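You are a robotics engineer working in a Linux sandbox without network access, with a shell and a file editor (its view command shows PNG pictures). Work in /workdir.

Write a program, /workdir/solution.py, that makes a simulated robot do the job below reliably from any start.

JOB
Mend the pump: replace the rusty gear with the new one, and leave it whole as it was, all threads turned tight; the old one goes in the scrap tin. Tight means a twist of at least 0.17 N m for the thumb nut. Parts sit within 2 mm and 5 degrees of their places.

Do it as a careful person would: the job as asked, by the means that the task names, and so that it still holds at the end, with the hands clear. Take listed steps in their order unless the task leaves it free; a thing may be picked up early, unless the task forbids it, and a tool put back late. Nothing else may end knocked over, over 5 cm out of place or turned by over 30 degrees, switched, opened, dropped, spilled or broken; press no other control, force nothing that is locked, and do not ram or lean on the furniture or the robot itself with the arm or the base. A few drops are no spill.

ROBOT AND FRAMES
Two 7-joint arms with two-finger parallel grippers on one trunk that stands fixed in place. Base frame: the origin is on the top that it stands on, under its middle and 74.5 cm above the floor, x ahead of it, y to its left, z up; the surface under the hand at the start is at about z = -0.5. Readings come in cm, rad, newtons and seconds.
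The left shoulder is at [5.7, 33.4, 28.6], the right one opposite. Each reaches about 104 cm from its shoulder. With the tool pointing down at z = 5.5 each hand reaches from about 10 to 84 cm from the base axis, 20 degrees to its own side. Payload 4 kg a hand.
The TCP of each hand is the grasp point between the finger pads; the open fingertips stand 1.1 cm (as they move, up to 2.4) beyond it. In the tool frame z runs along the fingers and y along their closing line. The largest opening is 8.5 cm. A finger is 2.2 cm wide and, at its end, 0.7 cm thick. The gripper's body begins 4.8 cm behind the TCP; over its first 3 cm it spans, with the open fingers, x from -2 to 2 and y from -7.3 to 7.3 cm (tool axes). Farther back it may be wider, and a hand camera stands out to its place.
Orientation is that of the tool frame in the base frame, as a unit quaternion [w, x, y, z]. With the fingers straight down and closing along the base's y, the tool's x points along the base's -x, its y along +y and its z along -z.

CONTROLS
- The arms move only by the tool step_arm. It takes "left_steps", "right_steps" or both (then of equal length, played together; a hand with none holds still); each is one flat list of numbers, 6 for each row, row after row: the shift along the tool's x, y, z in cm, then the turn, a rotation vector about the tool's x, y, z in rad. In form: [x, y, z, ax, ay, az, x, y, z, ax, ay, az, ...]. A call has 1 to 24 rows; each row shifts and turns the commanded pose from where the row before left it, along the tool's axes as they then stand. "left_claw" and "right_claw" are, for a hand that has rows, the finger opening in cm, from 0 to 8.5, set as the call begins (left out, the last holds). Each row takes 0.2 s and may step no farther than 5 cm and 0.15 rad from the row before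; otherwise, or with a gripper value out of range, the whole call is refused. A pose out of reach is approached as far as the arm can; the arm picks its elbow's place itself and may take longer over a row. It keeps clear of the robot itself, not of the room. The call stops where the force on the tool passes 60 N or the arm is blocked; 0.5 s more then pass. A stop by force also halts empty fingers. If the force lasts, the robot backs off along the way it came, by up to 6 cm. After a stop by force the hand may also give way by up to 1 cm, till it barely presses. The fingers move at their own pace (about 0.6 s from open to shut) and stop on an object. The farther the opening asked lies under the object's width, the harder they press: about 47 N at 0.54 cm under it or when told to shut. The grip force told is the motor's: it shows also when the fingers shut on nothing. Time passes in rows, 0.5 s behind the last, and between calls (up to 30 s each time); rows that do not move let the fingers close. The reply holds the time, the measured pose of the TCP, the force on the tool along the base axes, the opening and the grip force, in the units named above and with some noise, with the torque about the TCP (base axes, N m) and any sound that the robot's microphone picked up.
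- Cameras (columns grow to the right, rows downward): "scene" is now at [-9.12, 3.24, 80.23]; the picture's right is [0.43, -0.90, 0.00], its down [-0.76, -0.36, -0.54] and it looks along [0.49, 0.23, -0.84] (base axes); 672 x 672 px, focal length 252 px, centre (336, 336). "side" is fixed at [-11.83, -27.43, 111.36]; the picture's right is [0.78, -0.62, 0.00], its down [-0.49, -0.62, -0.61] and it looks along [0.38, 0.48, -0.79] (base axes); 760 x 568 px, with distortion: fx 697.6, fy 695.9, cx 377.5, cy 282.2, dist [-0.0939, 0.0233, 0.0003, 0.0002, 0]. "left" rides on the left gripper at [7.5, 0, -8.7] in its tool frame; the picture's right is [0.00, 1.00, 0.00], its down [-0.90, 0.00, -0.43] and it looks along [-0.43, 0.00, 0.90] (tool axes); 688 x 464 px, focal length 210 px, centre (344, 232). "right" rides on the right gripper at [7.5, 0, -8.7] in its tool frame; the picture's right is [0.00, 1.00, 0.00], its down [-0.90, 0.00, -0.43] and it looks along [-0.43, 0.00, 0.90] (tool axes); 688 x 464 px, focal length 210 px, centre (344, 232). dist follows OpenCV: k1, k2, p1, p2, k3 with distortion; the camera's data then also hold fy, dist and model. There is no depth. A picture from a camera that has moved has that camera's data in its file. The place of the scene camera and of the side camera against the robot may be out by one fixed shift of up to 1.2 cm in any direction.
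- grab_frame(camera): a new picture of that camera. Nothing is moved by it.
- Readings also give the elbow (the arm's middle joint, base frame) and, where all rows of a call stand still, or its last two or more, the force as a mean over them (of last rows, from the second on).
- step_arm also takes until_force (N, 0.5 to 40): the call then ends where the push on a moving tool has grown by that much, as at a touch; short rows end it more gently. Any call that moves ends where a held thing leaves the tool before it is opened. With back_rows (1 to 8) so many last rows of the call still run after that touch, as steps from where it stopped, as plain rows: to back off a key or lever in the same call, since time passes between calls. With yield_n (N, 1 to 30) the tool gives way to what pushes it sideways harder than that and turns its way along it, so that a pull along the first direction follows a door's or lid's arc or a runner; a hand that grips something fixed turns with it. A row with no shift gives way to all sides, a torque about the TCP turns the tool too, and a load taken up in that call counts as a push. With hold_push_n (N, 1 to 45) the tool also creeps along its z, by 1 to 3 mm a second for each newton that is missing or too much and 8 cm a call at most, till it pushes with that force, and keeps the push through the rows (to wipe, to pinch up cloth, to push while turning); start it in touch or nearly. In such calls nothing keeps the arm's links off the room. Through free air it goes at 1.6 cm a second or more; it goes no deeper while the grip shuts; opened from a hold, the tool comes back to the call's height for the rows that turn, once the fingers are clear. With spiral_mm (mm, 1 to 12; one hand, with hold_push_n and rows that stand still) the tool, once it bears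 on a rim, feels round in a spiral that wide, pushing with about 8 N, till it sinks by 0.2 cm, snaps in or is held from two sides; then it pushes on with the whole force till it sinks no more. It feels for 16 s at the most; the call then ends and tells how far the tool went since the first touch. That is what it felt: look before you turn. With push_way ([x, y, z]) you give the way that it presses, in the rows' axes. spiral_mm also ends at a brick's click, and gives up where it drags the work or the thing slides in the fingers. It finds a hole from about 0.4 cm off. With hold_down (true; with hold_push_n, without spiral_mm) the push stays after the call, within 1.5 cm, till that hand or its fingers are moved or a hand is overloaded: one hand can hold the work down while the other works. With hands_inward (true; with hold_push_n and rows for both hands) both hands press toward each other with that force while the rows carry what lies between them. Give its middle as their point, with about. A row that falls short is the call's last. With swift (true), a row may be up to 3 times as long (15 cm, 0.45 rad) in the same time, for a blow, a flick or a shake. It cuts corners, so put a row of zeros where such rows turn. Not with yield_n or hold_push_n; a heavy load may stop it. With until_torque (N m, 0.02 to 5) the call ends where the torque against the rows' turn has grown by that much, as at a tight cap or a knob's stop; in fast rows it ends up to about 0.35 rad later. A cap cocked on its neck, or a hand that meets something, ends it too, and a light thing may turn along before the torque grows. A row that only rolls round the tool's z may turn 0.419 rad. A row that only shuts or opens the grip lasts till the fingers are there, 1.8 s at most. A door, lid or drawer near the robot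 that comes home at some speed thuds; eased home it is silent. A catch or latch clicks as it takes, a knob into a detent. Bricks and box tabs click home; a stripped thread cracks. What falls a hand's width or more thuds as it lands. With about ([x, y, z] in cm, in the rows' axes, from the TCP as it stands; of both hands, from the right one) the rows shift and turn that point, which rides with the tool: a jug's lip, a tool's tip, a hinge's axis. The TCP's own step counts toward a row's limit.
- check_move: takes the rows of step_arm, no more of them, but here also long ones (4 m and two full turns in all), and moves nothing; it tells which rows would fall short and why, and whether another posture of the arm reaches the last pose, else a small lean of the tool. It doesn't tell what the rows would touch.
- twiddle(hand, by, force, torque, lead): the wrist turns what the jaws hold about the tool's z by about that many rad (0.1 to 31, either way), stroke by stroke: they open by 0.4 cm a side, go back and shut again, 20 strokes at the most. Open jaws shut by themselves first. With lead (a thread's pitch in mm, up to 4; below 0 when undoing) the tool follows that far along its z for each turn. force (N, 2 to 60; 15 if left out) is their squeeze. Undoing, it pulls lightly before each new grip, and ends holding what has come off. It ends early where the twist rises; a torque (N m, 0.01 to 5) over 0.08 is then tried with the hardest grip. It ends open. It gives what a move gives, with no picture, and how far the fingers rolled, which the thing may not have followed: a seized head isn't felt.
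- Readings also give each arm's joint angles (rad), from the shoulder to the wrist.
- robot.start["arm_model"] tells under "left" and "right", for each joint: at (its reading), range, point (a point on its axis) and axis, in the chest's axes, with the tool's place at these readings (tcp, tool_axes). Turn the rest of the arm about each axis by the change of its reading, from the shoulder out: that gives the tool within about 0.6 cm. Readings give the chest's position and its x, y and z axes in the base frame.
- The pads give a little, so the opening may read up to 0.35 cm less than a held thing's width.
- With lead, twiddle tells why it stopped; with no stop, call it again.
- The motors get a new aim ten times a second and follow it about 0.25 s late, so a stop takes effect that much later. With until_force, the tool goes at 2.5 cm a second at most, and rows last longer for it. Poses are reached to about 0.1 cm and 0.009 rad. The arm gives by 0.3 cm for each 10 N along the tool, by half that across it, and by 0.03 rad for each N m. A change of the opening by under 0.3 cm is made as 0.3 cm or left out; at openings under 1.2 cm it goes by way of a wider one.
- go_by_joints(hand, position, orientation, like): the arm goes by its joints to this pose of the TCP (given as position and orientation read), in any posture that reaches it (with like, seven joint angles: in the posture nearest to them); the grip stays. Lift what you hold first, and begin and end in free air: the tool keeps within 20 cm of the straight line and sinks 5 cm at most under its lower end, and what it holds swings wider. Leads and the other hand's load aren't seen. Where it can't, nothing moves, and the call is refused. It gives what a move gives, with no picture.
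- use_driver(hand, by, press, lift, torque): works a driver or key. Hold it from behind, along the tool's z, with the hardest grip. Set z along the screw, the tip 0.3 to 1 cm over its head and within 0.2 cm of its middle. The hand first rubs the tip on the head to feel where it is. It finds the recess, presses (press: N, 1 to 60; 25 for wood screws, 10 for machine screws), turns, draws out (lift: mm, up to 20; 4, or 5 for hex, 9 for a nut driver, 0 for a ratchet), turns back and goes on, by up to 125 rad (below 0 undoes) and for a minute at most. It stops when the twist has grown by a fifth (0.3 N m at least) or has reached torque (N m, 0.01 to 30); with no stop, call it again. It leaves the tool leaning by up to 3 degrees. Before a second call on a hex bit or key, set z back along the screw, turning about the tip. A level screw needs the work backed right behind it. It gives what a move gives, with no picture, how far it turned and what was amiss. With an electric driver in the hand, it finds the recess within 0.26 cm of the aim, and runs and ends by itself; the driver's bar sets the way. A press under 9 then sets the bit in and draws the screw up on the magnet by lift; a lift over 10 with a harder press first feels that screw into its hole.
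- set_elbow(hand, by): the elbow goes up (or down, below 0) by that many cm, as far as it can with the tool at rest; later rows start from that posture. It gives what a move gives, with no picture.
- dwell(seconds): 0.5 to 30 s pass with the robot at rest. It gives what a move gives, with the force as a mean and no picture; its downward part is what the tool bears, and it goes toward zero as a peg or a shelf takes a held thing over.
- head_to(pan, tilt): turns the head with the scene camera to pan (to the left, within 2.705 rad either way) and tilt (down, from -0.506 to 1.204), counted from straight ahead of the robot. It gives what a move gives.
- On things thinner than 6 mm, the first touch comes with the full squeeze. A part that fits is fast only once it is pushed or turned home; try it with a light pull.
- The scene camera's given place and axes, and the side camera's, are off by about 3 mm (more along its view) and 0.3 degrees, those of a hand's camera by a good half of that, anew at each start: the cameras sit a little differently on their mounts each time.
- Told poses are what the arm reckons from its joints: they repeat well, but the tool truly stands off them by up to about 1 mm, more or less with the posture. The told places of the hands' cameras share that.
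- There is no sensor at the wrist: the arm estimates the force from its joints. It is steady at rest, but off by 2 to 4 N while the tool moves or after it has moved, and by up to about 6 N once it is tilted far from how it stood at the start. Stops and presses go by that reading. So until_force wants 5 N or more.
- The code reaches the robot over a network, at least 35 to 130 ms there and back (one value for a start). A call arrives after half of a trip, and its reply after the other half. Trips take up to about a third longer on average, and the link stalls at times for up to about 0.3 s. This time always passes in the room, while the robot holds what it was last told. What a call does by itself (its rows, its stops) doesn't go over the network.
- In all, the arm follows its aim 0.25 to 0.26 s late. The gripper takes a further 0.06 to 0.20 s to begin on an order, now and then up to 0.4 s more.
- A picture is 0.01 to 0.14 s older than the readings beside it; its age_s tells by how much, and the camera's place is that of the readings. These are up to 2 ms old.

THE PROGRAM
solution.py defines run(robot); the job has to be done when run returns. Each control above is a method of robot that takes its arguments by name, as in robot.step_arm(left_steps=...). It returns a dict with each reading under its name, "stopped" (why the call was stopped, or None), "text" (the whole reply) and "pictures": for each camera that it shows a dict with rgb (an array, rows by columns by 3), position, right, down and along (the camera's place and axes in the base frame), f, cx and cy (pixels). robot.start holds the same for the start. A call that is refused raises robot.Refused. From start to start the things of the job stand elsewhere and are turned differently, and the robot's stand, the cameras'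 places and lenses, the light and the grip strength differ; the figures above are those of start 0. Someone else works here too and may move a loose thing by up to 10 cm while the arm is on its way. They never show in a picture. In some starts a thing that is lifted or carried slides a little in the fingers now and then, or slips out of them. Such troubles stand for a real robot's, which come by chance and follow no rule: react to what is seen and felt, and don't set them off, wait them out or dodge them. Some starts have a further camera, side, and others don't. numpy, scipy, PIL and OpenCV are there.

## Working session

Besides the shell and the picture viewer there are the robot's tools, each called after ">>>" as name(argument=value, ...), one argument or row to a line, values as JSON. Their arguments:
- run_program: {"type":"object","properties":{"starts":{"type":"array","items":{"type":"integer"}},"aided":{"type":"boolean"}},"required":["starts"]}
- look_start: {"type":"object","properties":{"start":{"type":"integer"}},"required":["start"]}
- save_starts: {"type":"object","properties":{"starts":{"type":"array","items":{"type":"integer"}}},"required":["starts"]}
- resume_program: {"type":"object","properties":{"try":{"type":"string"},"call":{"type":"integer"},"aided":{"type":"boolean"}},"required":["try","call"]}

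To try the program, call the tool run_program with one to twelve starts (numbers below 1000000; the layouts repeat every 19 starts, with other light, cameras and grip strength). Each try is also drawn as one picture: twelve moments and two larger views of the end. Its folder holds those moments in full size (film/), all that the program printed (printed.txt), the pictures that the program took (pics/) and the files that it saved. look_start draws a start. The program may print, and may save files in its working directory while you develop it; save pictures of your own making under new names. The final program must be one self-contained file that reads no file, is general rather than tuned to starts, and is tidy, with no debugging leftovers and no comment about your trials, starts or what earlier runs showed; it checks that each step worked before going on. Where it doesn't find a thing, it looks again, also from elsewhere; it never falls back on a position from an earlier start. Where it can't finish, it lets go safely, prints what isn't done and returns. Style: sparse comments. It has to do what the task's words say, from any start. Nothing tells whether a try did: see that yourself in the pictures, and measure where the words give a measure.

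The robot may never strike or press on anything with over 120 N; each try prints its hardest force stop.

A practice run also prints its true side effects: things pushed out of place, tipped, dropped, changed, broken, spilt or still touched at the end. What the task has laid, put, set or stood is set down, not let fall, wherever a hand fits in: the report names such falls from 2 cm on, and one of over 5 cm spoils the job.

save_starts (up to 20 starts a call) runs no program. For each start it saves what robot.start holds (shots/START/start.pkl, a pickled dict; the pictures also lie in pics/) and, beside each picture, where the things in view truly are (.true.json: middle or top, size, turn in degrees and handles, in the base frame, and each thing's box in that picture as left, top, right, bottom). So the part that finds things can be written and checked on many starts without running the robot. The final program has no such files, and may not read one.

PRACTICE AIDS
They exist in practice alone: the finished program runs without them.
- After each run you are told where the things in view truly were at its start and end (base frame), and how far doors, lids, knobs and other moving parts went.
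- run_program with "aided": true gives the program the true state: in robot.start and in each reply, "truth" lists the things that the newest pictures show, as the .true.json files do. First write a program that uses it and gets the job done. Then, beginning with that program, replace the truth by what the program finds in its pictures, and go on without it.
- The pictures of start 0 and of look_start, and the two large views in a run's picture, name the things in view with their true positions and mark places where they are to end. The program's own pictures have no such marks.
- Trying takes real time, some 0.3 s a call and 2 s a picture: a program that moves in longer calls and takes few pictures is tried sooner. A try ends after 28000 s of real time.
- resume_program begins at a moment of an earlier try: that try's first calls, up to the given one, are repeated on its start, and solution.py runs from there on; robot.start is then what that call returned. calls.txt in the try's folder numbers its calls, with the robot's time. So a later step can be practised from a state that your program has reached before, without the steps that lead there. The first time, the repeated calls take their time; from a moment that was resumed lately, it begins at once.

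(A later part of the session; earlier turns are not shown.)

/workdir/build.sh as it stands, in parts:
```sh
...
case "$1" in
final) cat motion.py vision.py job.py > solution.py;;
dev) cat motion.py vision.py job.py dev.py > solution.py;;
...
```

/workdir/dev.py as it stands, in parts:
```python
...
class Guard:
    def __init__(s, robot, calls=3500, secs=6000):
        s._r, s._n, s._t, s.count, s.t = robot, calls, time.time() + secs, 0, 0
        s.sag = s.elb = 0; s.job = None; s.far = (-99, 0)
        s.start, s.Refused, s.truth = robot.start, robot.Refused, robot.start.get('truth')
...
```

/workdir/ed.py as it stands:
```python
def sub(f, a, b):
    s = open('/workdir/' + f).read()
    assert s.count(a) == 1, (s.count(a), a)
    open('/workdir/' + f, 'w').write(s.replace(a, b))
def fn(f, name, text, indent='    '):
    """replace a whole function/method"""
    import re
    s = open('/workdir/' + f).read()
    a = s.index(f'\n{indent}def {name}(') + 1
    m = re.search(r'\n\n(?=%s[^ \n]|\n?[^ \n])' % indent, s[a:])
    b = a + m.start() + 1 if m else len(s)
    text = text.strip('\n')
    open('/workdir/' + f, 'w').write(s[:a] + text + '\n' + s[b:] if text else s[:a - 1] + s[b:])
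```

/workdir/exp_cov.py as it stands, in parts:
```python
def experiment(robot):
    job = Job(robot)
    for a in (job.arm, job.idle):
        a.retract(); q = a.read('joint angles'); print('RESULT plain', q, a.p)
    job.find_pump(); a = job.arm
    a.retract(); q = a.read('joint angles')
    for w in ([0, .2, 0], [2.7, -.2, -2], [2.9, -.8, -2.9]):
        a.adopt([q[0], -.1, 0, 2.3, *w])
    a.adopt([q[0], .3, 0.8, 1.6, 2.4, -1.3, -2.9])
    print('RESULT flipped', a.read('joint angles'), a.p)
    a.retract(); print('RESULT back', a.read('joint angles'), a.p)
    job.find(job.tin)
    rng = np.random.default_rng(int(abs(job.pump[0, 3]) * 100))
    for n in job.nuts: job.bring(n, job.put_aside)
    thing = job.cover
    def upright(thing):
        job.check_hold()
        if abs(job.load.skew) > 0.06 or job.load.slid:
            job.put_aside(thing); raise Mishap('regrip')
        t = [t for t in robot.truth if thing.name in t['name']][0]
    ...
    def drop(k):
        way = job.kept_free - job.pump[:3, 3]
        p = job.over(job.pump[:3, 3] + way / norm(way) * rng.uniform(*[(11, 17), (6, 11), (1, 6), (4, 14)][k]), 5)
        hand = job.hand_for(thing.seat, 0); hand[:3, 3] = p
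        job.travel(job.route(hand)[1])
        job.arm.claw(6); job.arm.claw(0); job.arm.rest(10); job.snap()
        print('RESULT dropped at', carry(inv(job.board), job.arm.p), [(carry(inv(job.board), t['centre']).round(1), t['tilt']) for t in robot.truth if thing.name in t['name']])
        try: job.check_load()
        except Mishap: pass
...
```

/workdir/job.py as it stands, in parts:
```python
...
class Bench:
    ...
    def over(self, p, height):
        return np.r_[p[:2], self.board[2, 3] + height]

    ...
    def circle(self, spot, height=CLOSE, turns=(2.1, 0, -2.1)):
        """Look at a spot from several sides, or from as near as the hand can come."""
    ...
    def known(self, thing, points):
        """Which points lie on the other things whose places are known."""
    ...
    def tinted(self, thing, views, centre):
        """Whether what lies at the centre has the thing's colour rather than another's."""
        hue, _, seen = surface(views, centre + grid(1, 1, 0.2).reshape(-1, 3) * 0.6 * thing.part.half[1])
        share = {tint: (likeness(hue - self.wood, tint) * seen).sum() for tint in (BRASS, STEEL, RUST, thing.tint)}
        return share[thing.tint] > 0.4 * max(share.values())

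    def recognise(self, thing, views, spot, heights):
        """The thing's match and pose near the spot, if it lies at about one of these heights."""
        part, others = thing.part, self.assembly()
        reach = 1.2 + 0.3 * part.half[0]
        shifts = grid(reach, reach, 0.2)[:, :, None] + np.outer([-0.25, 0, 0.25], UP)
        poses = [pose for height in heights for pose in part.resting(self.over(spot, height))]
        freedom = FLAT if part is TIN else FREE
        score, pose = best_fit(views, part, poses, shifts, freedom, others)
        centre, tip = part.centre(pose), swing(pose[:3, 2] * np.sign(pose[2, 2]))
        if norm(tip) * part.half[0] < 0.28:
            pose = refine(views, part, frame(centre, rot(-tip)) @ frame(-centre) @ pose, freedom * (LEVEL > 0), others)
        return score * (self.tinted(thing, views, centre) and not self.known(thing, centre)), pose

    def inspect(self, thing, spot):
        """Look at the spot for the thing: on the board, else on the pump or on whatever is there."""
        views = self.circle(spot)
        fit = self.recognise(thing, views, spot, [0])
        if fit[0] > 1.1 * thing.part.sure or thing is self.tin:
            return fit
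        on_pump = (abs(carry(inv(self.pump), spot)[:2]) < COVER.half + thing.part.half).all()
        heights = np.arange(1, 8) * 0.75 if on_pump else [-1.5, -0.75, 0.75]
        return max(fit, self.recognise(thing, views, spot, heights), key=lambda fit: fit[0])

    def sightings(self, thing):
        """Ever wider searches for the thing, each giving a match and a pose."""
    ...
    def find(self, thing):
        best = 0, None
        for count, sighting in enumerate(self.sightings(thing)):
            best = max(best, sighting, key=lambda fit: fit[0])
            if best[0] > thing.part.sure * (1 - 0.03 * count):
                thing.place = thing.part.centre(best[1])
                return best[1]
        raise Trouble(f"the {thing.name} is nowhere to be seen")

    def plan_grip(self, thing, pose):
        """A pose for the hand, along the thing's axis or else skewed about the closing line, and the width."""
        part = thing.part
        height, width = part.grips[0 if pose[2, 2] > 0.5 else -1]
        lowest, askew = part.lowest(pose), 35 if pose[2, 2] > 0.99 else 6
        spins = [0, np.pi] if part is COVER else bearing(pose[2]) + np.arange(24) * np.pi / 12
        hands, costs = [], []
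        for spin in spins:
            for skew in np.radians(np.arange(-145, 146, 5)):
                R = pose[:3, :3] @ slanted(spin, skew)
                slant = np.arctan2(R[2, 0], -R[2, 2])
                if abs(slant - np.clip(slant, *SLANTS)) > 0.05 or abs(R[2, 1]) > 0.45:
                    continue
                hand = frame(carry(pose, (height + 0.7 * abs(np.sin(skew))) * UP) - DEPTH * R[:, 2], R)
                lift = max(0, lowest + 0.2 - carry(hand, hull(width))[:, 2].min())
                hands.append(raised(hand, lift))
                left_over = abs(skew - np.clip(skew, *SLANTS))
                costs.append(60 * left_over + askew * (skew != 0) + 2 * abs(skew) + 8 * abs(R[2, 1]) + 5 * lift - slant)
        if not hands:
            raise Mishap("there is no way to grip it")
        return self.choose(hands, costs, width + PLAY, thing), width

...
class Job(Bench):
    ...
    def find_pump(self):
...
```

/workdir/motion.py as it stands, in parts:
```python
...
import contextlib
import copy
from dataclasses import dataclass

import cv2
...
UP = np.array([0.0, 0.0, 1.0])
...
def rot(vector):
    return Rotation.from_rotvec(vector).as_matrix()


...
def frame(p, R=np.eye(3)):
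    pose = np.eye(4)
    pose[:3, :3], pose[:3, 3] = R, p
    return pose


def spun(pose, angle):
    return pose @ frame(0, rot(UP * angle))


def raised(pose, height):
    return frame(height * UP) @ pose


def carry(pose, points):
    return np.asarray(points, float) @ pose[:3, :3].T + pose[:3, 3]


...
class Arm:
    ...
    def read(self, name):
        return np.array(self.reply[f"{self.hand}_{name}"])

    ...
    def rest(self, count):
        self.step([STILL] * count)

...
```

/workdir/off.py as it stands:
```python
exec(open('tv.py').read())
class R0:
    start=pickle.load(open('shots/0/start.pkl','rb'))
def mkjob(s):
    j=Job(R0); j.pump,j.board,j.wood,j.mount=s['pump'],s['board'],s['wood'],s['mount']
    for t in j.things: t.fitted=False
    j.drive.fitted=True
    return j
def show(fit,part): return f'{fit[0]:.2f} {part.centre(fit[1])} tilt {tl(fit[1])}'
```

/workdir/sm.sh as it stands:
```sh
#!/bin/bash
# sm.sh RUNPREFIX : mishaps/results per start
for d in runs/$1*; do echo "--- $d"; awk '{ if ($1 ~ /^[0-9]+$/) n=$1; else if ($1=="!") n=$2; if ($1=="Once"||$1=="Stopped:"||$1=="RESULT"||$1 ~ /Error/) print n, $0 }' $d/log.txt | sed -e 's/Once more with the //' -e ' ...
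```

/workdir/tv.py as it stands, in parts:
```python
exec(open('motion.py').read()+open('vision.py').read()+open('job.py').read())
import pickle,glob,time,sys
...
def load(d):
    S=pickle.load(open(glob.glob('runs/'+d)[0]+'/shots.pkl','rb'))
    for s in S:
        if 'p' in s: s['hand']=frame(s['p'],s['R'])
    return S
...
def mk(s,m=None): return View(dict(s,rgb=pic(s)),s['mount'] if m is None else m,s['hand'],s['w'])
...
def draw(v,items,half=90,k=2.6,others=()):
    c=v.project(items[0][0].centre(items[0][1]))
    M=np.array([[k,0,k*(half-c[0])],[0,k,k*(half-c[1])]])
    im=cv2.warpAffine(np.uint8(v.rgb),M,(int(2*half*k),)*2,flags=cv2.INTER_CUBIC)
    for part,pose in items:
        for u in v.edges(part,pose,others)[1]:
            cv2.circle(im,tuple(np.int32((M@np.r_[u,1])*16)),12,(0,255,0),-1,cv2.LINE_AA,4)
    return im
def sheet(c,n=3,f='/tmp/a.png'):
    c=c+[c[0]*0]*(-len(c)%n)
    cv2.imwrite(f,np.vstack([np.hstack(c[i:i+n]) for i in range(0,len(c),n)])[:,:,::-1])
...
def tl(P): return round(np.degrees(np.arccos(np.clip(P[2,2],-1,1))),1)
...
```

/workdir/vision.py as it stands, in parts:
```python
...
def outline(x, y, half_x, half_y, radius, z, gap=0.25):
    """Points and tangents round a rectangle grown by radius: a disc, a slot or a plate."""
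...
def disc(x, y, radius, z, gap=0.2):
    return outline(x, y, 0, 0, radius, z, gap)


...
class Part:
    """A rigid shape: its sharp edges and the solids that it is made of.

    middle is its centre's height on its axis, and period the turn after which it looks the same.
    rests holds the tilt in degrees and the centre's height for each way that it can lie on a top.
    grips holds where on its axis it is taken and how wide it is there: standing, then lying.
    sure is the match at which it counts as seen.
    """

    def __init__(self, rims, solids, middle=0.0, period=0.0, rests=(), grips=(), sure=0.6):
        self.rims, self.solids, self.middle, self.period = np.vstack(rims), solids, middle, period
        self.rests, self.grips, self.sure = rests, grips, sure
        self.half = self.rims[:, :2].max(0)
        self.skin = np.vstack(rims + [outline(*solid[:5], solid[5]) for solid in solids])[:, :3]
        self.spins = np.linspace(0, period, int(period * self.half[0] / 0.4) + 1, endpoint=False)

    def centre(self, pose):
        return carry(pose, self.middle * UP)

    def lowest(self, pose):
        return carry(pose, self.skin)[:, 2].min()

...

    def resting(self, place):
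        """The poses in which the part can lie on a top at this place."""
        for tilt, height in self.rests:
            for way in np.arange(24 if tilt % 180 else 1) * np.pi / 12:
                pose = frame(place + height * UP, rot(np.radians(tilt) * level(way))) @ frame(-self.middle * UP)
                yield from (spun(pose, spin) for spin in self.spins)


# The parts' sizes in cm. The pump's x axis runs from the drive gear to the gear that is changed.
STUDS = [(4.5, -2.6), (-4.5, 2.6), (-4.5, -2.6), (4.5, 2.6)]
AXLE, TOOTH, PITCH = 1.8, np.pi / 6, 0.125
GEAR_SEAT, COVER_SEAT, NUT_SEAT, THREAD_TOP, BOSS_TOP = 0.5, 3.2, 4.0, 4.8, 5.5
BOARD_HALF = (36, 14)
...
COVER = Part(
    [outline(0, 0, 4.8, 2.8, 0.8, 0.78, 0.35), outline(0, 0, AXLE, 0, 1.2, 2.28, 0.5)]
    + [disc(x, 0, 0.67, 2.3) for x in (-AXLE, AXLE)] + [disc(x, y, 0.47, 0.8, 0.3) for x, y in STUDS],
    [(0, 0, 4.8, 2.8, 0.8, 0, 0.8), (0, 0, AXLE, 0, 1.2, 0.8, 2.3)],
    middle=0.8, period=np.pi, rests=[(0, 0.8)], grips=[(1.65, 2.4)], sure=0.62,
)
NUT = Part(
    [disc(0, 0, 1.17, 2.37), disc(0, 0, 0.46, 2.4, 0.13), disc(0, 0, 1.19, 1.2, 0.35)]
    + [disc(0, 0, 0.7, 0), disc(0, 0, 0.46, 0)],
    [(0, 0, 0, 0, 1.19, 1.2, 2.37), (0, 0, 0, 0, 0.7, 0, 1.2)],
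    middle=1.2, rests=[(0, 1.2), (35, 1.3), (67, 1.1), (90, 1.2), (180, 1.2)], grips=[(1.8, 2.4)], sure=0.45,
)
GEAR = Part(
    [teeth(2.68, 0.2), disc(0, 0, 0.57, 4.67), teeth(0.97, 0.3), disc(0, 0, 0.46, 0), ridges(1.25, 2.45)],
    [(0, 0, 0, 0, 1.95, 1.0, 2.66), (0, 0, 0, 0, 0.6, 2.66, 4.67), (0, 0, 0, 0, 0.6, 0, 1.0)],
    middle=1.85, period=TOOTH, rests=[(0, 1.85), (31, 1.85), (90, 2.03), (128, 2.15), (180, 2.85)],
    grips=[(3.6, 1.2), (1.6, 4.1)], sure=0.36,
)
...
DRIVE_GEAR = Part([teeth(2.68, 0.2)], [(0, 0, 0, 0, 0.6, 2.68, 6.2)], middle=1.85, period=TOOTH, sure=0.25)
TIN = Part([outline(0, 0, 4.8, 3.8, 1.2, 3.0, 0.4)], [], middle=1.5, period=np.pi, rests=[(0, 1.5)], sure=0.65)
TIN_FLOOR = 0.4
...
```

>>> run_program(
  starts=[1,3,6,10,11,12,14,16],
  aided=true,
)

```text
start 1: the program ran to its end; ended at 4417 s after 2200 calls; force stops 0; side effects: none; picture: runs/020_start1/film.png
truly, at the start (base frame, cm): drive gear middle [33.0, 17.8, 4.8], turned -90.0 degrees; new gear middle [43.4, 2.3, 3.6], turned -55.0 degrees; pump cover middle [33.0, 16.0, 5.6], turned -90.0 degrees; thumb nut middle [30.4, 20.6, 6.4], turned -90.0 degrees; thumb nut middle [35.6, 20.5, 6.4], turned -90.0 degrees; thumb nut middle [30.4, 11.6, 6.4], turned 5.0 degrees; thumb nut middle [35.6, 11.5, 6.4], turned -90.0 degrees; rusty gear middle [33.0, 14.2, 4.1], turned -75.0 degrees; pump scrap top [34.6, 39.5, 1.6], turned -90.0 degrees; pump body middle [33.0, 16.0, 4.0], turned -90.0 degrees; scrap tin middle [34.6, 39.5, 2.7], turned -90.0 degrees; leaflet middle [59.3, 15.4, 13.0], turned -90.0 degrees; pump board middle [33.5, 16.0, 1.1], turned -90.0 degrees
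truly, at the end (base frame, cm): drive gear middle [33.0, 17.8, 4.8], turned -90.0 degrees; new gear middle [43.4, 2.3, 3.6], turned -55.0 degrees; pump cover middle [33.3, 7.7, 5.5], turned -90.0 degrees; thumb nut middle [23.2, 11.6, 2.4], turned 167.0 degrees; thumb nut middle [44.0, 11.8, 2.4], turned 141.0 degrees; thumb nut middle [28.4, 3.7, 2.4], turned -110.0 degrees; thumb nut middle [44.0, 18.5, 2.4], turned 161.0 degrees; rusty gear middle [33.0, 14.2, 4.1], turned -75.0 degrees; pump scrap top [34.6, 39.5, 1.6], turned -90.0 degrees; pump body middle [33.0, 16.0, 4.0], turned -90.0 degrees; pump board middle [33.5, 16.1, 1.1], turned -90.0 degrees; leaflet middle [59.3, 15.4, 13.0], turned -90.0 degrees; scrap tin middle [34.6, 39.5, 2.7], turned -90.0 degrees
2200 calls 4416.8 s 5930 real; 8 mishaps; sag 16 45 (-9, 1372) done

start 3: the program ran to its end; ended at 1148 s after 697 calls; force stops 0; side effects: none; picture: runs/020_start3/film.png
truly, at the start (base frame, cm): drive gear middle [32.4, 22.5, 4.9], turned -82.0 degrees; new gear middle [45.3, 16.4, 3.7], turned 145.0 degrees; pump cover middle [32.7, 20.7, 5.7], turned -82.0 degrees; thumb nut middle [29.4, 24.8, 6.5], turned -82.0 degrees; thumb nut middle [34.6, 25.6, 6.6], turned 94.0 degrees; thumb nut middle [30.7, 15.9, 6.6], turned 79.0 degrees; thumb nut middle [35.9, 16.7, 6.7], turned 143.0 degrees; rusty gear middle [32.9, 19.0, 4.2], turned -67.0 degrees; pump scrap top [30.8, 44.2, 1.7], turned -82.0 degrees; pump body middle [32.7, 20.7, 4.1], turned -82.0 degrees; scrap tin middle [30.8, 44.2, 2.8], turned -82.0 degrees; pump board middle [33.2, 20.8, 1.2], turned -82.0 degrees; leaflet middle [58.4, 25.8, 13.1], turned -81.0 degrees
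truly, at the end (base frame, cm): drive gear middle [32.5, 22.6, 4.9], turned -81.0 degrees; new gear middle [45.3, 16.4, 3.7], turned 145.0 degrees; pump cover middle [32.7, 20.8, 5.7], turned -82.0 degrees; thumb nut middle [24.5, 10.8, 2.5], turned 154.0 degrees; thumb nut middle [44.8, 8.0, 2.5], turned -38.0 degrees; thumb nut middle [27.6, 1.3, 2.5], turned 125.0 degrees; thumb nut middle [41.6, 11.9, 2.5], turned -105.0 degrees; rusty gear middle [33.0, 19.0, 4.2], turned -67.0 degrees; pump scrap top [30.8, 44.2, 1.7], turned -82.0 degrees; pump body middle [32.7, 20.8, 4.1], turned -81.0 degrees; pump board middle [33.2, 20.8, 1.2], turned -82.0 degrees; scrap tin middle [30.8, 44.2, 2.8], turned -82.0 degrees; leaflet middle [58.4, 25.8, 13.1], turned -81.0 degrees
697 calls 1148.3 s 1599 real; 0 mishaps; sag 13 2 (-18, 487) done

start 6: the program ran to its end; ended at 3287 s after 1651 calls; force stops 0; side effects: none; picture: runs/020_start6/film.png
truly, at the start (base frame, cm): drive gear middle [34.2, 11.7, 4.7], turned -120.0 degrees; new gear middle [24.6, -5.8, 3.4], turned -111.0 degrees; pump cover middle [33.3, 10.2, 5.4], turned -120.0 degrees; thumb nut middle [33.4, 15.4, 6.3], turned 42.0 degrees; thumb nut middle [37.9, 12.7, 6.4], turned 75.0 degrees; thumb nut middle [28.8, 7.6, 6.4], turned 172.0 degrees; thumb nut middle [33.3, 5.0, 6.2], turned -120.0 degrees; rusty gear middle [32.4, 8.6, 3.9], turned -105.0 degrees; pump scrap top [46.5, 29.7, 1.5], turned -120.0 degrees; leaflet middle [55.4, -4.6, 12.8], turned -120.0 degrees; pump body middle [33.3, 10.2, 3.8], turned -120.0 degrees; pump board middle [33.8, 9.9, 0.9], turned -120.0 degrees; scrap tin middle [46.5, 29.7, 2.6], turned -120.0 degrees
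truly, at the end (base frame, cm): drive gear middle [34.3, 11.8, 4.7], turned -120.0 degrees; new gear middle [28.7, -7.8, 3.3], turned -121.0 degrees; pump cover middle [36.0, 3.0, 4.6], turned -133.0 degrees; thumb nut middle [27.2, 19.1, 2.3], turned 46.0 degrees; thumb nut middle [44.9, 9.2, 2.3], turned -51.0 degrees; thumb nut middle [20.4, 7.3, 2.3], turned 173.0 degrees; thumb nut middle [42.2, 0.3, 2.2], turned 102.0 degrees; rusty gear middle [32.5, 8.6, 3.9], turned -107.0 degrees; pump scrap top [46.5, 29.7, 1.5], turned -120.0 degrees; pump body middle [33.4, 10.2, 3.8], turned -120.0 degrees; pump board middle [33.8, 9.9, 0.9], turned -120.0 degrees; leaflet middle [55.4, -4.6, 12.8], turned -120.0 degrees; scrap tin middle [46.5, 29.7, 2.6], turned -120.0 degrees
1651 calls 3287.4 s 4624 real; 9 mishaps; sag 15 23 (5, 640) done

start 10: the program ran to its end; ended at 3988 s after 2001 calls; force stops 0; side effects: none; picture: runs/020_start10/film.png
truly, at the start (base frame, cm): drive gear middle [46.6, 15.2, 4.5], turned -150.0 degrees; new gear middle [32.1, -0.5, 3.2], turned 64.0 degrees; pump cover middle [45.0, 14.3, 5.2], turned -150.0 degrees; thumb nut middle [47.6, 18.8, 6.1], turned -49.0 degrees; thumb nut middle [50.2, 14.4, 6.1], turned -150.0 degrees; thumb nut middle [39.8, 14.3, 6.1], turned -150.0 degrees; thumb nut middle [42.4, 9.8, 6.2], turned -106.0 degrees; rusty gear middle [43.5, 13.4, 3.7], turned -135.0 degrees; pump scrap top [66.0, 24.9, 1.3], turned -150.0 degrees; leaflet middle [57.3, -9.5, 12.6], turned -150.0 degrees; pump body middle [45.0, 14.3, 3.6], turned -150.0 degrees; pump board middle [45.3, 13.9, 0.7], turned -150.0 degrees; scrap tin middle [66.0, 24.9, 2.4], turned -150.0 degrees
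truly, at the end (base frame, cm): drive gear middle [46.5, 15.2, 4.5], turned -150.0 degrees; new gear middle [32.1, -0.5, 3.2], turned 64.0 degrees; pump cover middle [36.9, 11.2, 5.0], turned -140.0 degrees; thumb nut middle [54.3, 22.7, 2.1], turned -39.0 degrees; thumb nut middle [54.7, 7.8, 2.1], turned 94.0 degrees; thumb nut middle [43.0, 26.0, 2.1], turned 114.0 degrees; thumb nut middle [46.0, 2.8, 2.1], turned -110.0 degrees; rusty gear middle [43.4, 13.4, 3.7], turned -135.0 degrees; pump scrap top [66.0, 24.9, 1.3], turned -150.0 degrees; pump body middle [45.0, 14.3, 3.6], turned -150.0 degrees; pump board middle [45.3, 13.9, 0.7], turned -150.0 degrees; leaflet middle [57.3, -9.5, 12.6], turned -150.0 degrees; scrap tin middle [66.0, 24.9, 2.4], turned -150.0 degrees
2001 calls 3987.9 s 5562 real; 8 mishaps; sag 16 35 (8, 2001) done

start 11: the program ran to its end; ended at 1448 s after 853 calls; force stops 0; side effects: none; picture: runs/020_start11/film.png
truly, at the start (base frame, cm): drive gear middle [39.1, 18.9, 5.0], turned -105.0 degrees; new gear middle [38.1, -4.9, 3.8], turned 76.0 degrees; pump cover middle [38.7, 17.1, 5.8], turned -105.0 degrees; thumb nut middle [37.3, 22.1, 6.6], turned -105.0 degrees; thumb nut middle [42.3, 20.8, 6.9], turned -112.0 degrees; thumb nut middle [35.0, 13.4, 6.6], turned -105.0 degrees; thumb nut middle [40.0, 12.1, 6.7], turned -124.0 degrees; rusty gear middle [38.2, 15.4, 4.3], turned -90.0 degrees; pump scrap top [46.1, 39.5, 1.8], turned -105.0 degrees; pump body middle [38.7, 17.1, 4.2], turned -105.0 degrees; pump board middle [39.1, 17.0, 1.3], turned -105.0 degrees; leaflet middle [63.8, 10.6, 13.2], turned -105.0 degrees; scrap tin middle [46.1, 39.5, 2.9], turned -105.0 degrees
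truly, at the end (base frame, cm): drive gear middle [39.2, 18.8, 5.0], turned -104.0 degrees; new gear middle [38.1, -4.9, 3.8], turned 76.0 degrees; pump cover middle [27.4, 25.8, 3.0], turned -100.0 degrees; thumb nut middle [40.6, 28.5, 2.6], turned 149.0 degrees; thumb nut middle [50.1, 19.4, 2.6], turned 19.0 degrees; thumb nut middle [30.9, 6.0, 2.6], turned 134.0 degrees; thumb nut middle [47.7, 9.8, 2.6], turned -115.0 degrees; rusty gear middle [38.3, 15.4, 4.3], turned -89.0 degrees; pump scrap top [46.1, 39.5, 1.8], turned -105.0 degrees; pump body middle [38.7, 17.1, 4.2], turned -104.0 degrees; pump board middle [39.2, 17.0, 1.3], turned -105.0 degrees; scrap tin middle [46.1, 39.5, 2.9], turned -105.0 degrees; leaflet middle [63.8, 10.6, 13.2], turned -105.0 degrees
853 calls 1447.7 s 2072 real; 1 mishaps; sag 19 19 (-23, 279) done

start 12: the program ran to its end; ended at 3781 s after 1988 calls; force stops 0; side effects: none; picture: runs/020_start12/film.png
truly, at the start (base frame, cm): drive gear middle [29.0, 26.1, 4.6], turned -82.0 degrees; new gear middle [39.5, 9.5, 3.4], turned -89.0 degrees; pump cover middle [29.2, 24.4, 5.4], turned -82.0 degrees; thumb nut middle [26.0, 28.5, 6.5], turned -131.0 degrees; thumb nut middle [31.2, 29.2, 6.5], turned -116.0 degrees; thumb nut middle [27.2, 19.6, 6.2], turned -82.0 degrees; thumb nut middle [32.4, 20.3, 6.3], turned -178.0 degrees; rusty gear middle [29.4, 22.6, 3.9], turned -67.0 degrees; pump scrap top [27.5, 47.9, 1.4], turned -82.0 degrees; scrap tin middle [27.5, 47.9, 2.5], turned -82.0 degrees; leaflet middle [54.8, 28.6, 12.8], turned -82.0 degrees; pump body middle [29.2, 24.4, 3.8], turned -82.0 degrees; pump board middle [29.7, 24.4, 0.9], turned -82.0 degrees
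truly, at the end (base frame, cm): drive gear middle [29.0, 26.2, 4.6], turned -82.0 degrees; new gear middle [39.5, 9.5, 3.4], turned -89.0 degrees; pump cover middle [30.9, 16.2, 5.3], turned -78.0 degrees; thumb nut middle [20.6, 15.9, 2.2], turned -3.0 degrees; thumb nut middle [40.2, 17.6, 2.2], turned 2.0 degrees; thumb nut middle [26.3, 11.4, 2.2], turned 157.0 degrees; thumb nut middle [40.2, 23.0, 2.2], turned 66.0 degrees; rusty gear middle [29.5, 22.6, 3.9], turned -67.0 degrees; pump scrap top [27.5, 47.9, 1.4], turned -82.0 degrees; pump body middle [29.2, 24.4, 3.8], turned -82.0 degrees; pump board middle [29.7, 24.4, 0.9], turned -82.0 degrees; leaflet middle [54.8, 28.6, 12.8], turned -82.0 degrees; scrap tin middle [27.5, 47.9, 2.5], turned -82.0 degrees
1988 calls 3780.6 s 5252 real; 8 mishaps; sag 15 16 (-14, 1910) done

start 14: the program ran to its end; ended at 4276 s after 2145 calls; force stops 0; side effects: none; picture: runs/020_start14/film.png
truly, at the start (base frame, cm): drive gear middle [28.7, 20.8, 4.4], turned -91.0 degrees; new gear middle [26.4, 5.4, 3.1], turned 65.0 degrees; pump cover middle [28.7, 19.0, 5.1], turned -91.0 degrees; thumb nut middle [26.1, 23.5, 6.1], turned -141.0 degrees; thumb nut middle [31.3, 23.5, 6.2], turned 63.0 degrees; thumb nut middle [26.0, 14.5, 6.0], turned -91.0 degrees; thumb nut middle [31.2, 14.5, 6.1], turned -114.0 degrees; rusty gear middle [28.6, 17.2, 3.6], turned -76.0 degrees; pump scrap top [30.5, 42.5, 1.2], turned -91.0 degrees; leaflet middle [54.5, 12.4, 12.6], turned -90.0 degrees; pump body middle [28.7, 19.0, 3.5], turned -91.0 degrees; pump board middle [29.2, 19.0, 0.6], turned -91.0 degrees; scrap tin middle [30.5, 42.5, 2.3], turned -91.0 degrees
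truly, at the end (base frame, cm): drive gear middle [28.6, 20.9, 4.4], turned -90.0 degrees; new gear middle [24.3, 6.1, 3.1], turned 93.0 degrees; pump cover middle [29.2, 11.2, 5.3], turned -100.0 degrees; thumb nut middle [20.4, 8.1, 2.0], turned -131.0 degrees; thumb nut middle [39.9, 15.1, 2.0], turned 65.0 degrees; thumb nut middle [40.6, 8.6, 1.9], turned 99.0 degrees; thumb nut middle [39.3, 1.0, 2.0], turned -126.0 degrees; rusty gear middle [28.5, 17.2, 3.6], turned -76.0 degrees; pump scrap top [30.4, 42.5, 1.2], turned -91.0 degrees; pump body middle [28.6, 19.1, 3.5], turned -91.0 degrees; pump board middle [29.2, 19.0, 0.6], turned -91.0 degrees; leaflet middle [54.5, 12.4, 12.6], turned -90.0 degrees; scrap tin middle [30.4, 42.5, 2.3], turned -91.0 degrees
2146 calls 4275.5 s 6005 real; 7 mishaps; sag 14 33 (-4, 1065) SystemExit: guard

start 16: the program ran to its end; ended at 1409 s after 824 calls; force stops 0; side effects: none; picture: runs/020_start16/film.png
truly, at the start (base frame, cm): drive gear middle [22.9, -10.7, 4.2], turned -83.0 degrees; new gear middle [36.0, -19.8, 3.0], turned 103.0 degrees; pump cover middle [23.2, -12.5, 5.0], turned -83.0 degrees; thumb nut middle [20.0, -8.4, 5.9], turned 74.0 degrees; thumb nut middle [25.1, -7.7, 5.8], turned -83.0 degrees; thumb nut middle [21.2, -17.3, 6.0], turned -66.0 degrees; thumb nut middle [26.3, -16.6, 5.8], turned -83.0 degrees; rusty gear middle [23.4, -14.3, 3.5], turned -68.0 degrees; pump scrap top [21.6, 11.0, 1.0], turned -83.0 degrees; leaflet middle [49.8, -10.1, 12.4], turned -82.0 degrees; scrap tin middle [21.6, 11.0, 2.1], turned -83.0 degrees; pump body middle [23.2, -12.5, 3.4], turned -83.0 degrees
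truly, at the end (base frame, cm): drive gear middle [22.9, -10.8, 4.2], turned -82.0 degrees; new gear middle [36.0, -19.8, 3.0], turned 103.0 degrees; pump cover middle [22.0, -22.3, 4.6], turned -84.0 degrees; thumb nut middle [21.0, -1.0, 1.8], turned 79.0 degrees; thumb nut middle [33.0, -6.2, 1.8], turned 171.0 degrees; thumb nut middle [34.4, -13.4, 1.8], turned 75.0 degrees; thumb nut middle [32.9, 5.1, 1.8], turned -141.0 degrees; rusty gear middle [23.4, -14.3, 3.5], turned -68.0 degrees; pump scrap top [21.6, 11.0, 1.0], turned -83.0 degrees; pump body middle [23.2, -12.6, 3.4], turned -82.0 degrees; pump board middle [23.7, -12.5, 0.5], turned -83.0 degrees; leaflet middle [49.8, -10.1, 12.4], turned -82.0 degrees; scrap tin middle [21.6, 11.0, 2.1], turned -83.0 degrees
824 calls 1408.6 s 1973 real; 0 mishaps; sag 14 11 (-5, 88) done
```

```bash
cd /workdir; ./sm.sh 020 110 | grep -v -E "plain|held" | awk '/flipped|back/{if(n++>3)next}1'; grep -h "RESULT back" runs/020*/log.txt | cut -c1-70 | tail -6
```

```text
--- runs/020_start1
43x RESULT flipped [ 0.99 0.3 0.78 1.6 2.4 -1.29 -2.9 ] [42.89 -1.67 34.08]
43x RESULT back [ 0.79 0.1 0.08 1.6 -0.01 1.44 0.01] [32.6 -9.67 35.44]
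551x RESULT dropped at [12.7 0.72 10.98] [(([12.6, 0.1, 2. ]), 17)]
590x RESULT dropped at [ 7.43 0.44 12.77] [(([8.3, 0.3, 4.2]), 37)]
2x 796 cover: touch
1166x cover: the fingers missed the cover.
1371x cover: touch
1583x cover: the cover is no longer where it was.
2x 1793 cover: touch
2188x cover: the cover is no longer where it was.
2188x RESULT FAIL too many mishaps with the cover
--- runs/020_start10
42x RESULT flipped [ 0.5 0.3 0.79 1.59 2.4 -1.31 -2.9 ] [53.44 23.23 34.09]
42x RESULT back [ 0.22 0.1 0.01 1.6 -0. 1.44 0.01] [40.56 25.36 35.42]
521x RESULT dropped at [14.26 -5.53 11.05] [(([14.2, -5.6, 1.1]), 0)]
553x RESULT dropped at [10.21 -3.9 11.1 ] [(([10.6, -3.8, 2.8]), 18)]
587x RESULT dropped at [ 3.4 -1.32 13.48] [(([ 8.6, -1.4, 4.1]), 35)]
795x cover: touch
938x cover: the cover is no longer where it was.
5x 1086 cover: the fingers missed the cover.
1990x cover: the cover is no longer where it was.
1990x RESULT FAIL too many mishaps with the cover
--- runs/020_start11
521x RESULT dropped at [-11.48 -4.98 11.01] [(([-11.4, -5.5, 2.4]), 21)]
567x cover: regrip.
598x RESULT dropped at [-7.03 -2.98 11.11] [(([ -5.5, -13.1, 1.6]), 116)]
851x RESULT FAIL the cover is nowhere to be seen
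--- runs/020_start12
514x RESULT dropped at [12.19 0.08 10.98] [(([12.1, 0.3, 2.9]), 11)]
552x RESULT dropped at [ 7.52 0.14 12.38] [(([8.3, 0.5, 4.3]), 37)]
737x cover: the fingers missed the cover.
5x 943 cover: the cover is no longer where it was.
2x 1790 cover: touch
1985x RESULT FAIL too many mishaps with the cover
--- runs/020_start14
517x RESULT dropped at [10.88 1.42 11.08] [(([11.7, 3.8, 2.2]), 6)]
554x RESULT dropped at [ 8.35 0.99 11.75] [(([10.2, 6.5, 1.8]), 9)]
601x RESULT dropped at [ 2.35 0.23 12.24] [(([2.8, 0.2, 7. ]), 11)]
638x RESULT dropped at [ 7.82 0.98 12.7 ] [(([7.9, 0.7, 4.4]), 33)]
833x cover: the fingers missed the cover.
6x 1064 cover: touch
--- runs/020_start16
537x RESULT dropped at [14.46 -4.21 11.02] [(([14.4, -4.4, 1.2]), 0)]
574x RESULT dropped at [ 7.51 -2.25 11. ] [(([ 9.5, -2.4, 4. ]), 32)]
822x RESULT FAIL the cover is nowhere to be seen
--- runs/020_start3
514x RESULT dropped at [11.85 -0.82 11.07] [(([11.8, -0.4, 3. ]), 11)]
551x RESULT dropped at [10.11 -0.75 12.45] [(([11.5, 0.9, 3.2]), 11)]
588x RESULT dropped at [ 2.69 -0.2 12.73] [(([ 3.4, -0.3, 7. ]), 11)]
624x RESULT dropped at [ 7.96 -0.55 12.66] [(([13. , 1.4, 2.4]), 0)]
--- runs/020_start6
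174x thumb nut: the thumb nut slipped out.
527x RESULT dropped at [10.63 7.49 10.96] [(([10.3, 7.8, 1.7]), 7)]
565x RESULT dropped at [ 5.83 4.18 11.83] [(([5.6, 6.8, 2.8]), 29)]
658x RESULT dropped at [ 1.28 0.93 12.99] [(([3.3, 1.2, 7. ]), 11)]
728x RESULT dropped at [ 5.14 3.68 12.5 ] [(([4.8, 5.9, 3.6]), 51)]
7x 914 cover: the fingers missed the cover.
1646x cover: out of reach.
1648x RESULT FAIL too many mishaps with the cover
RESULT back [ 0.15  0.09  0.03  1.61 -0.01  1.44  0.01] [41.05 28.39 3
RESULT back [ 0.81  0.1  -0.04  1.6   0.01  1.44 -0.01] [29.69 -6.66 3
RESULT back [ 0.79  0.1   0.01  1.6  -0.01  1.44  0.01] [30.88 -7.85 3
RESULT back [ 0.9   0.1  -0.02  1.6   0.    1.44 -0.01] [27.33  4.74 3
RESULT back [ 0.8   0.1   0.07  1.61 -0.01  1.44  0.01] [31.98 -9.02 3
RESULT back [ 0.72  0.1  -0.02  1.61  0.    1.43  0.  ] [31.95 -9.01 3
```

```bash
cd /workdir && cat > cc.py <<'E'
exec(open('off.py').read())
import re
CASES=[]
for d in sorted(glob.glob('runs/020*')):
    S=load(d[5:])
    for k,s in enumerate(S):
        if s['by'][-1]=='drop':
            V=S[k+1:k+4]; t=[t for x in V for t in x['truth'] if t['name']=='pump cover'][0]
            CASES.append((d[14:],s['call'],V,t,s['hand'][:3,3]))
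pickle.dump(CASES,open('/tmp/cc.pkl','wb'))
c=[]
for n,call,V,t,p in CASES:
    if t['tilt']>30:
        print(n,call,t['centre'],t['tilt'])
        for s in V:
            v=mk(s); c.append(draw(v,[(Part([disc(0,0,.1,0)],[]),frame(t['centre']))],120,.95))
sheet(c,6)
E
python cc.py
```

```text
1 597 [33.3, 7.7, 5.5] 37
10 594 [36.9, 11.2, 5.0] 35
11 605 [27.4, 25.8, 3.0] 116
12 559 [30.8, 16.2, 5.3] 37
14 644 [29.2, 11.2, 5.3] 33
16 581 [22.0, -22.3, 4.6] 32
6 734 [36.0, 3.0, 4.6] 51
```

View /tmp/a.png

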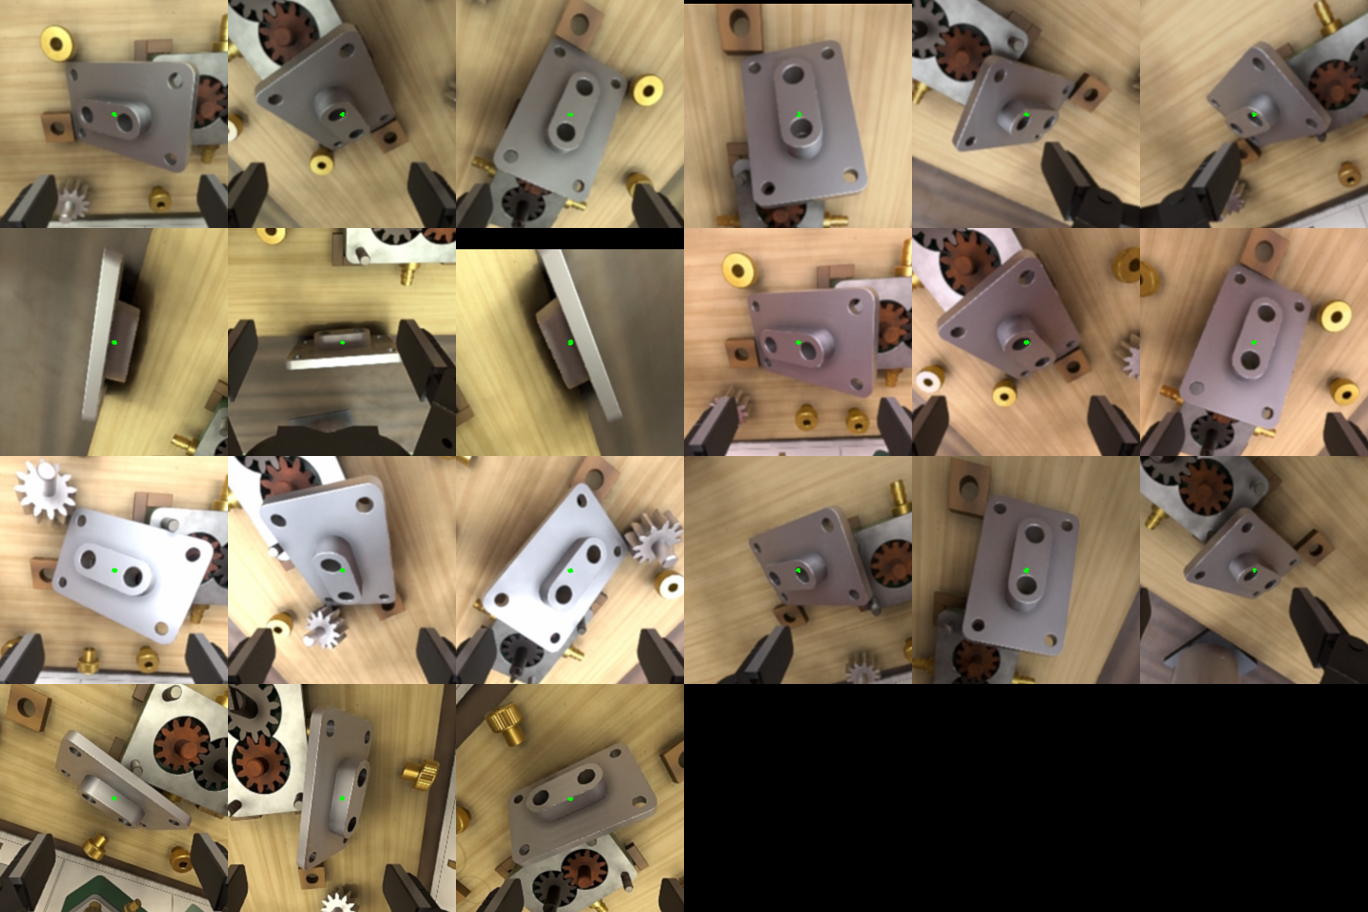

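```bash
cd /workdir && for s in 1 10 12 6; do grep -E " find " runs/020_start$s/log.txt | tail -2 | cut -c1-90; grep measure_pump runs/020_start$s/log.txt | cut -c1-80;  grep "recognise \[cover" runs/020_start$s/log.txt | tail -60 | sed -E 's/.*-> \[([0-9.-]+) .*/\1/' | sort -n | tail -1; done
python - <<'E'
from ed import *
fn('vision.py','resting','''
    def resting(self, place):
        """The poses in which the part can lie or lean on a top at this place."""
        for tilt in np.radians(self.tilts):
            ways, spins = [0], self.spins
            if np.sin(tilt) > 0.1:
                ways, spins = np.arange(0, 2 * np.pi, min(0.4 / self.half[0], 0.262)), spins[::len(spins) // 4 or 1]
            for way in ways:
                for spin in spins:
                    pose = frame(place, Rotation.from_euler("ZXZ", [way, tilt, spin]).as_matrix()) @ frame(-self.middle * UP)
                    yield raised(pose, place[2] - self.lowest(pose))
''')
sub('vision.py',"    rests holds the tilt in degrees and the centre's height for each way that it can lie on a top.\n","    tilts holds the angles in degrees at which it may come to rest.\n")
sub('vision.py',"period=0.0, rests=(), grips","period=0.0, tilts=(0,), grips")
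sub('vision.py',"self.rests, self.grips, self.sure = rests, grips, sure","self.tilts, self.grips, self.sure = tilts, grips, sure")
sub('vision.py',"rests=[(0, 0.8)]","tilts=(0, 32, 50)")
sub('vision.py',"rests=[(0, 1.2), (35, 1.3), (67, 1.1), (90, 1.2), (180, 1.2)]","tilts=(0, 35, 67, 90, 180)")
sub('vision.py',"rests=[(0, 1.85), (31, 1.85), (90, 2.03), (128, 2.15), (180, 2.85)],\n    grips","tilts=(0, 31, 90, 128, 180), grips")
sub('vision.py',"rests=[(0, 1.5)], ","")
E
cat > cc2.py <<'E'
exec(open('off.py').read())
for P in (NUT,GEAR,TIN): print(sorted({(tl(p),round(P.centre(p)[2],1)) for p in P.resting(0*UP)}))
for n,call,V,t,p in pickle.load(open('/tmp/cc.pkl','rb')):
    if t['tilt']>16:
        j=mkjob(V[0]); j.old.fitted=True; views=[mk(s) for s in V]; t0=time.time()
        spot=np.array(t['centre'])+[1.5,-1,0]
        print(n,call,t['centre'],t['tilt'],show(j.recognise(j.cover,views,spot,[0]),COVER),round(time.time()-t0),flush=True)
E
timeout 570 python cc2.py | sed 's/np.float64//g'
```

```text
1985 t3967 find  -> <[33.92 19.17  0.77] yaw -0.1 tilt 4.5> 
2187 t4390 find  -> <[33.07 15.95  3.89] yaw 90.0 tilt 3.6> 
43 t70 measure_pump  -> None <[33.03 16.04  1.25] yaw -90.3 tilt 0.0>[-0.06  0.0
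0.41
1797 t3561 find  -> <[44.96 14.29  3.21] yaw 30.4 tilt 0.0> 
1989 t3960 find  -> <[45.1  14.43  2.46] yaw 30.2 tilt 5.6> 
42 t69 measure_pump  -> None <[44.99 14.32  0.87] yaw -149.6 tilt 0.0>[ 0.05  0.
0.44
1780 t3364 find  -> <[29.59 27.67  0.4 ] yaw 7.7 tilt 7.2> 
1980 t3750 find  -> <[29.66 27.54  0.89] yaw 7.6 tilt 0.0> 
42 t68 measure_pump  -> None <[29.17 24.37  1.02] yaw -82.2 tilt 0.0>[-0.03 -0.1
0.42
1533 t3035 find  -> <[33.4  10.14  3.48] yaw 60.1 tilt 0.0> 
1642 t3264 find  -> <[33.4  10.15  3.48] yaw 60.0 tilt 0.0> 
40 t66 measure_pump  -> None <[33.38 10.13  1.02] yaw -120.3 tilt 0.0>[-0.12  0.
0.54
[((0.0), (1.2)), ((35.0), (1.4)), ((67.0), (1.1)), ((90.0), (1.2)), ((180.0), (1.2))]
[((0.0), (1.8)), ((31.0), (1.9)), ((90.0), (2.1)), ((128.0), (2.2)), ((180.0), (2.8))]
[((0.0), (-1.5))]
1 558 [33.1, 3.4, 3.3] 17 0.86 [33.27  3.41  3.08] tilt 16.9 38
1 597 [33.3, 7.7, 5.5] 37 0.75 [33.31  7.95  5.19] tilt 36.3 35
10 560 [33.9, 12.2, 3.7] 18 0.43 [34.14 12.35  2.27] tilt 6.7 36
10 594 [36.9, 11.2, 5.0] 35 0.69 [37.06 11.34  4.77] tilt 34.9 32
11 528 [36.2, 29.6, 3.8] 21 0.87 [36.32 29.59  3.46] tilt 20.7 36
11 605 [27.4, 25.8, 3.0] 116 0.18 [27.81 25.94  1.49] tilt 5.5 32
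12 559 [30.8, 16.2, 5.3] 37 0.75 [30.8  16.39  5.02] tilt 36.5 35
14 644 [29.2, 11.2, 5.3] 33 0.84 [29.23 11.47  5.12] tilt 33.4 35
16 581 [22.0, -22.3, 4.6] 32 0.75 [ 22.01 -22.13   4.3 ] tilt 31.5 32
6 572 [36.4, 1.9, 3.8] 29 0.72 [36.31  2.02  3.46] tilt 28.3 35
6 734 [36.0, 3.0, 4.6] 51 0.48 [35.91  3.14  4.36] tilt 51.6 34
```

```bash
cd /workdir && python - <<'E'
from ed import *
fn('vision.py','resting','''
    def resting(self, place, tilts):
        """The poses in which the part touches a top at this place."""
        for tilt in np.radians(tilts):
            ways, spins = [0], self.spins
            if np.sin(tilt) > 0.1:
                ways, spins = np.arange(0, 2 * np.pi, min(0.4 / self.half[0], 0.262)), spins[::len(spins) // 4 or 1]
            for way, spin in itertools.product(ways, spins):
                pose = spun(frame(place, rot(UP * way) @ rot([tilt, 0, 0])), spin) @ frame(-self.middle * UP)
                yield raised(pose, place[2] - self.lowest(pose))
''')
sub('motion.py',"import copy\n","import copy\nimport itertools\n")
sub('vision.py',"    tilts holds the angles in degrees at which it may come to rest.\n","    tilts and leans hold the angles in degrees at which it may lie on a top, or lean on another thing.\n")
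sub('vision.py',"tilts=(0,), grips","tilts=(0,), leans=(), grips")
sub('vision.py',"self.tilts, self.grips, self.sure = tilts, grips, sure","self.tilts, self.leans, self.grips, self.sure = tilts, leans, grips, sure")
sub('vision.py',"tilts=(0, 32, 50)","leans=(18, 33, 50)")
sub('vision.py',"        self.skin = np.vstack(rims + [outline(*solid[:5], solid[5]) for solid in solids])[:, :3]","        self.skin = np.vstack([np.zeros(6)] + rims + [outline(*solid[:6]) for solid in solids])[:, :3]")
sub('job.py','''    def recognise(self, thing, views, spot, heights):
        """The thing's match and pose near the spot, if it lies at about one of these heights."""''','''    def recognise(self, thing, views, spot, tilts, heights):
        """The thing's match and pose near the spot, if it lies at about one of these tilts and heights."""''')
sub('job.py',"part.resting(self.over(spot, height))]","part.resting(self.over(spot, height), tilts)]")
sub('job.py',"""        return score * (self.tinted(thing, views, centre) and not self.known(thing, centre)), pose""","""        in_body = (abs(carry(inv(self.pump), centre)) < [*COVER.half, COVER_SEAT + 0.5]).all()
        mistaken = self.known(thing, centre) or (in_body and part is COVER) or not self.tinted(thing, views, centre)
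        return 0 if mistaken else score, pose""")
fn('job.py','inspect','''
    def inspect(self, thing, spot):
        """Look at the spot for the thing: on the board, else on the pump or on whatever is there, else leaning."""
        part, views, best = thing.part, self.circle(spot), (0, None)
        on_pump = (abs(carry(inv(self.pump), spot)[:2]) < COVER.half + part.half).all()
        levels = np.arange(1, 8) * 0.75 if on_pump else [-1.5, -0.75, 0.75]
        for tilts, heights in (part.tilts, [0]), (part.tilts, levels), (part.leans, [0]):
            if tilts and best[0] < 1.1 * part.sure:
                best = max(best, self.recognise(thing, views, spot, tilts, heights), key=lambda fit: fit[0])
        return best
''')
sub('job.py',"(1 - 0.03 * count)","(1 - 0.02 * count)")
sub('job.py',"abs(R[2, 1]) > 0.45:","abs(R[2, 1]) > (0.45 if skew else 0.8):")
E
grep -n "thing is self.tin\|part is TIN" job.py
python - <<'E'
a=open('/workdir/exp_cov.py').read().replace('def experiment(','def exp_cov(')
i=a.index('    for a in (job.arm'); j=a.index('    job.find(job.tin)')
a=a[:i]+'    job.find_pump()\n'+a[j:]
a=a.replace("[(11, 17), (6, 11), (1, 6), (4, 14)]","[(6, 9), (1, 6), (6, 11), (4, 14)]")
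b=open('/workdir/exp_drop.py').read().replace('def experiment(','def exp_drop(')
open('/workdir/exp_mix.py','w').write(a+b+'''
def experiment(robot):
    x = [t for t in robot.truth if t['name'] == 'pump body'][0]['centre'][0]
    (exp_cov if min(abs(x - np.array([33.0, 45.0, 23.2, 33.3]))) < 0.12 else exp_drop)(robot)
''')
E
sed -i 's/calls=3500, secs=6000/calls=3500, secs=4800/' dev.py; ./build.sh exp_mix.py
```

```text
251:        freedom = FLAT if part is TIN else FREE
1451 solution.py
```

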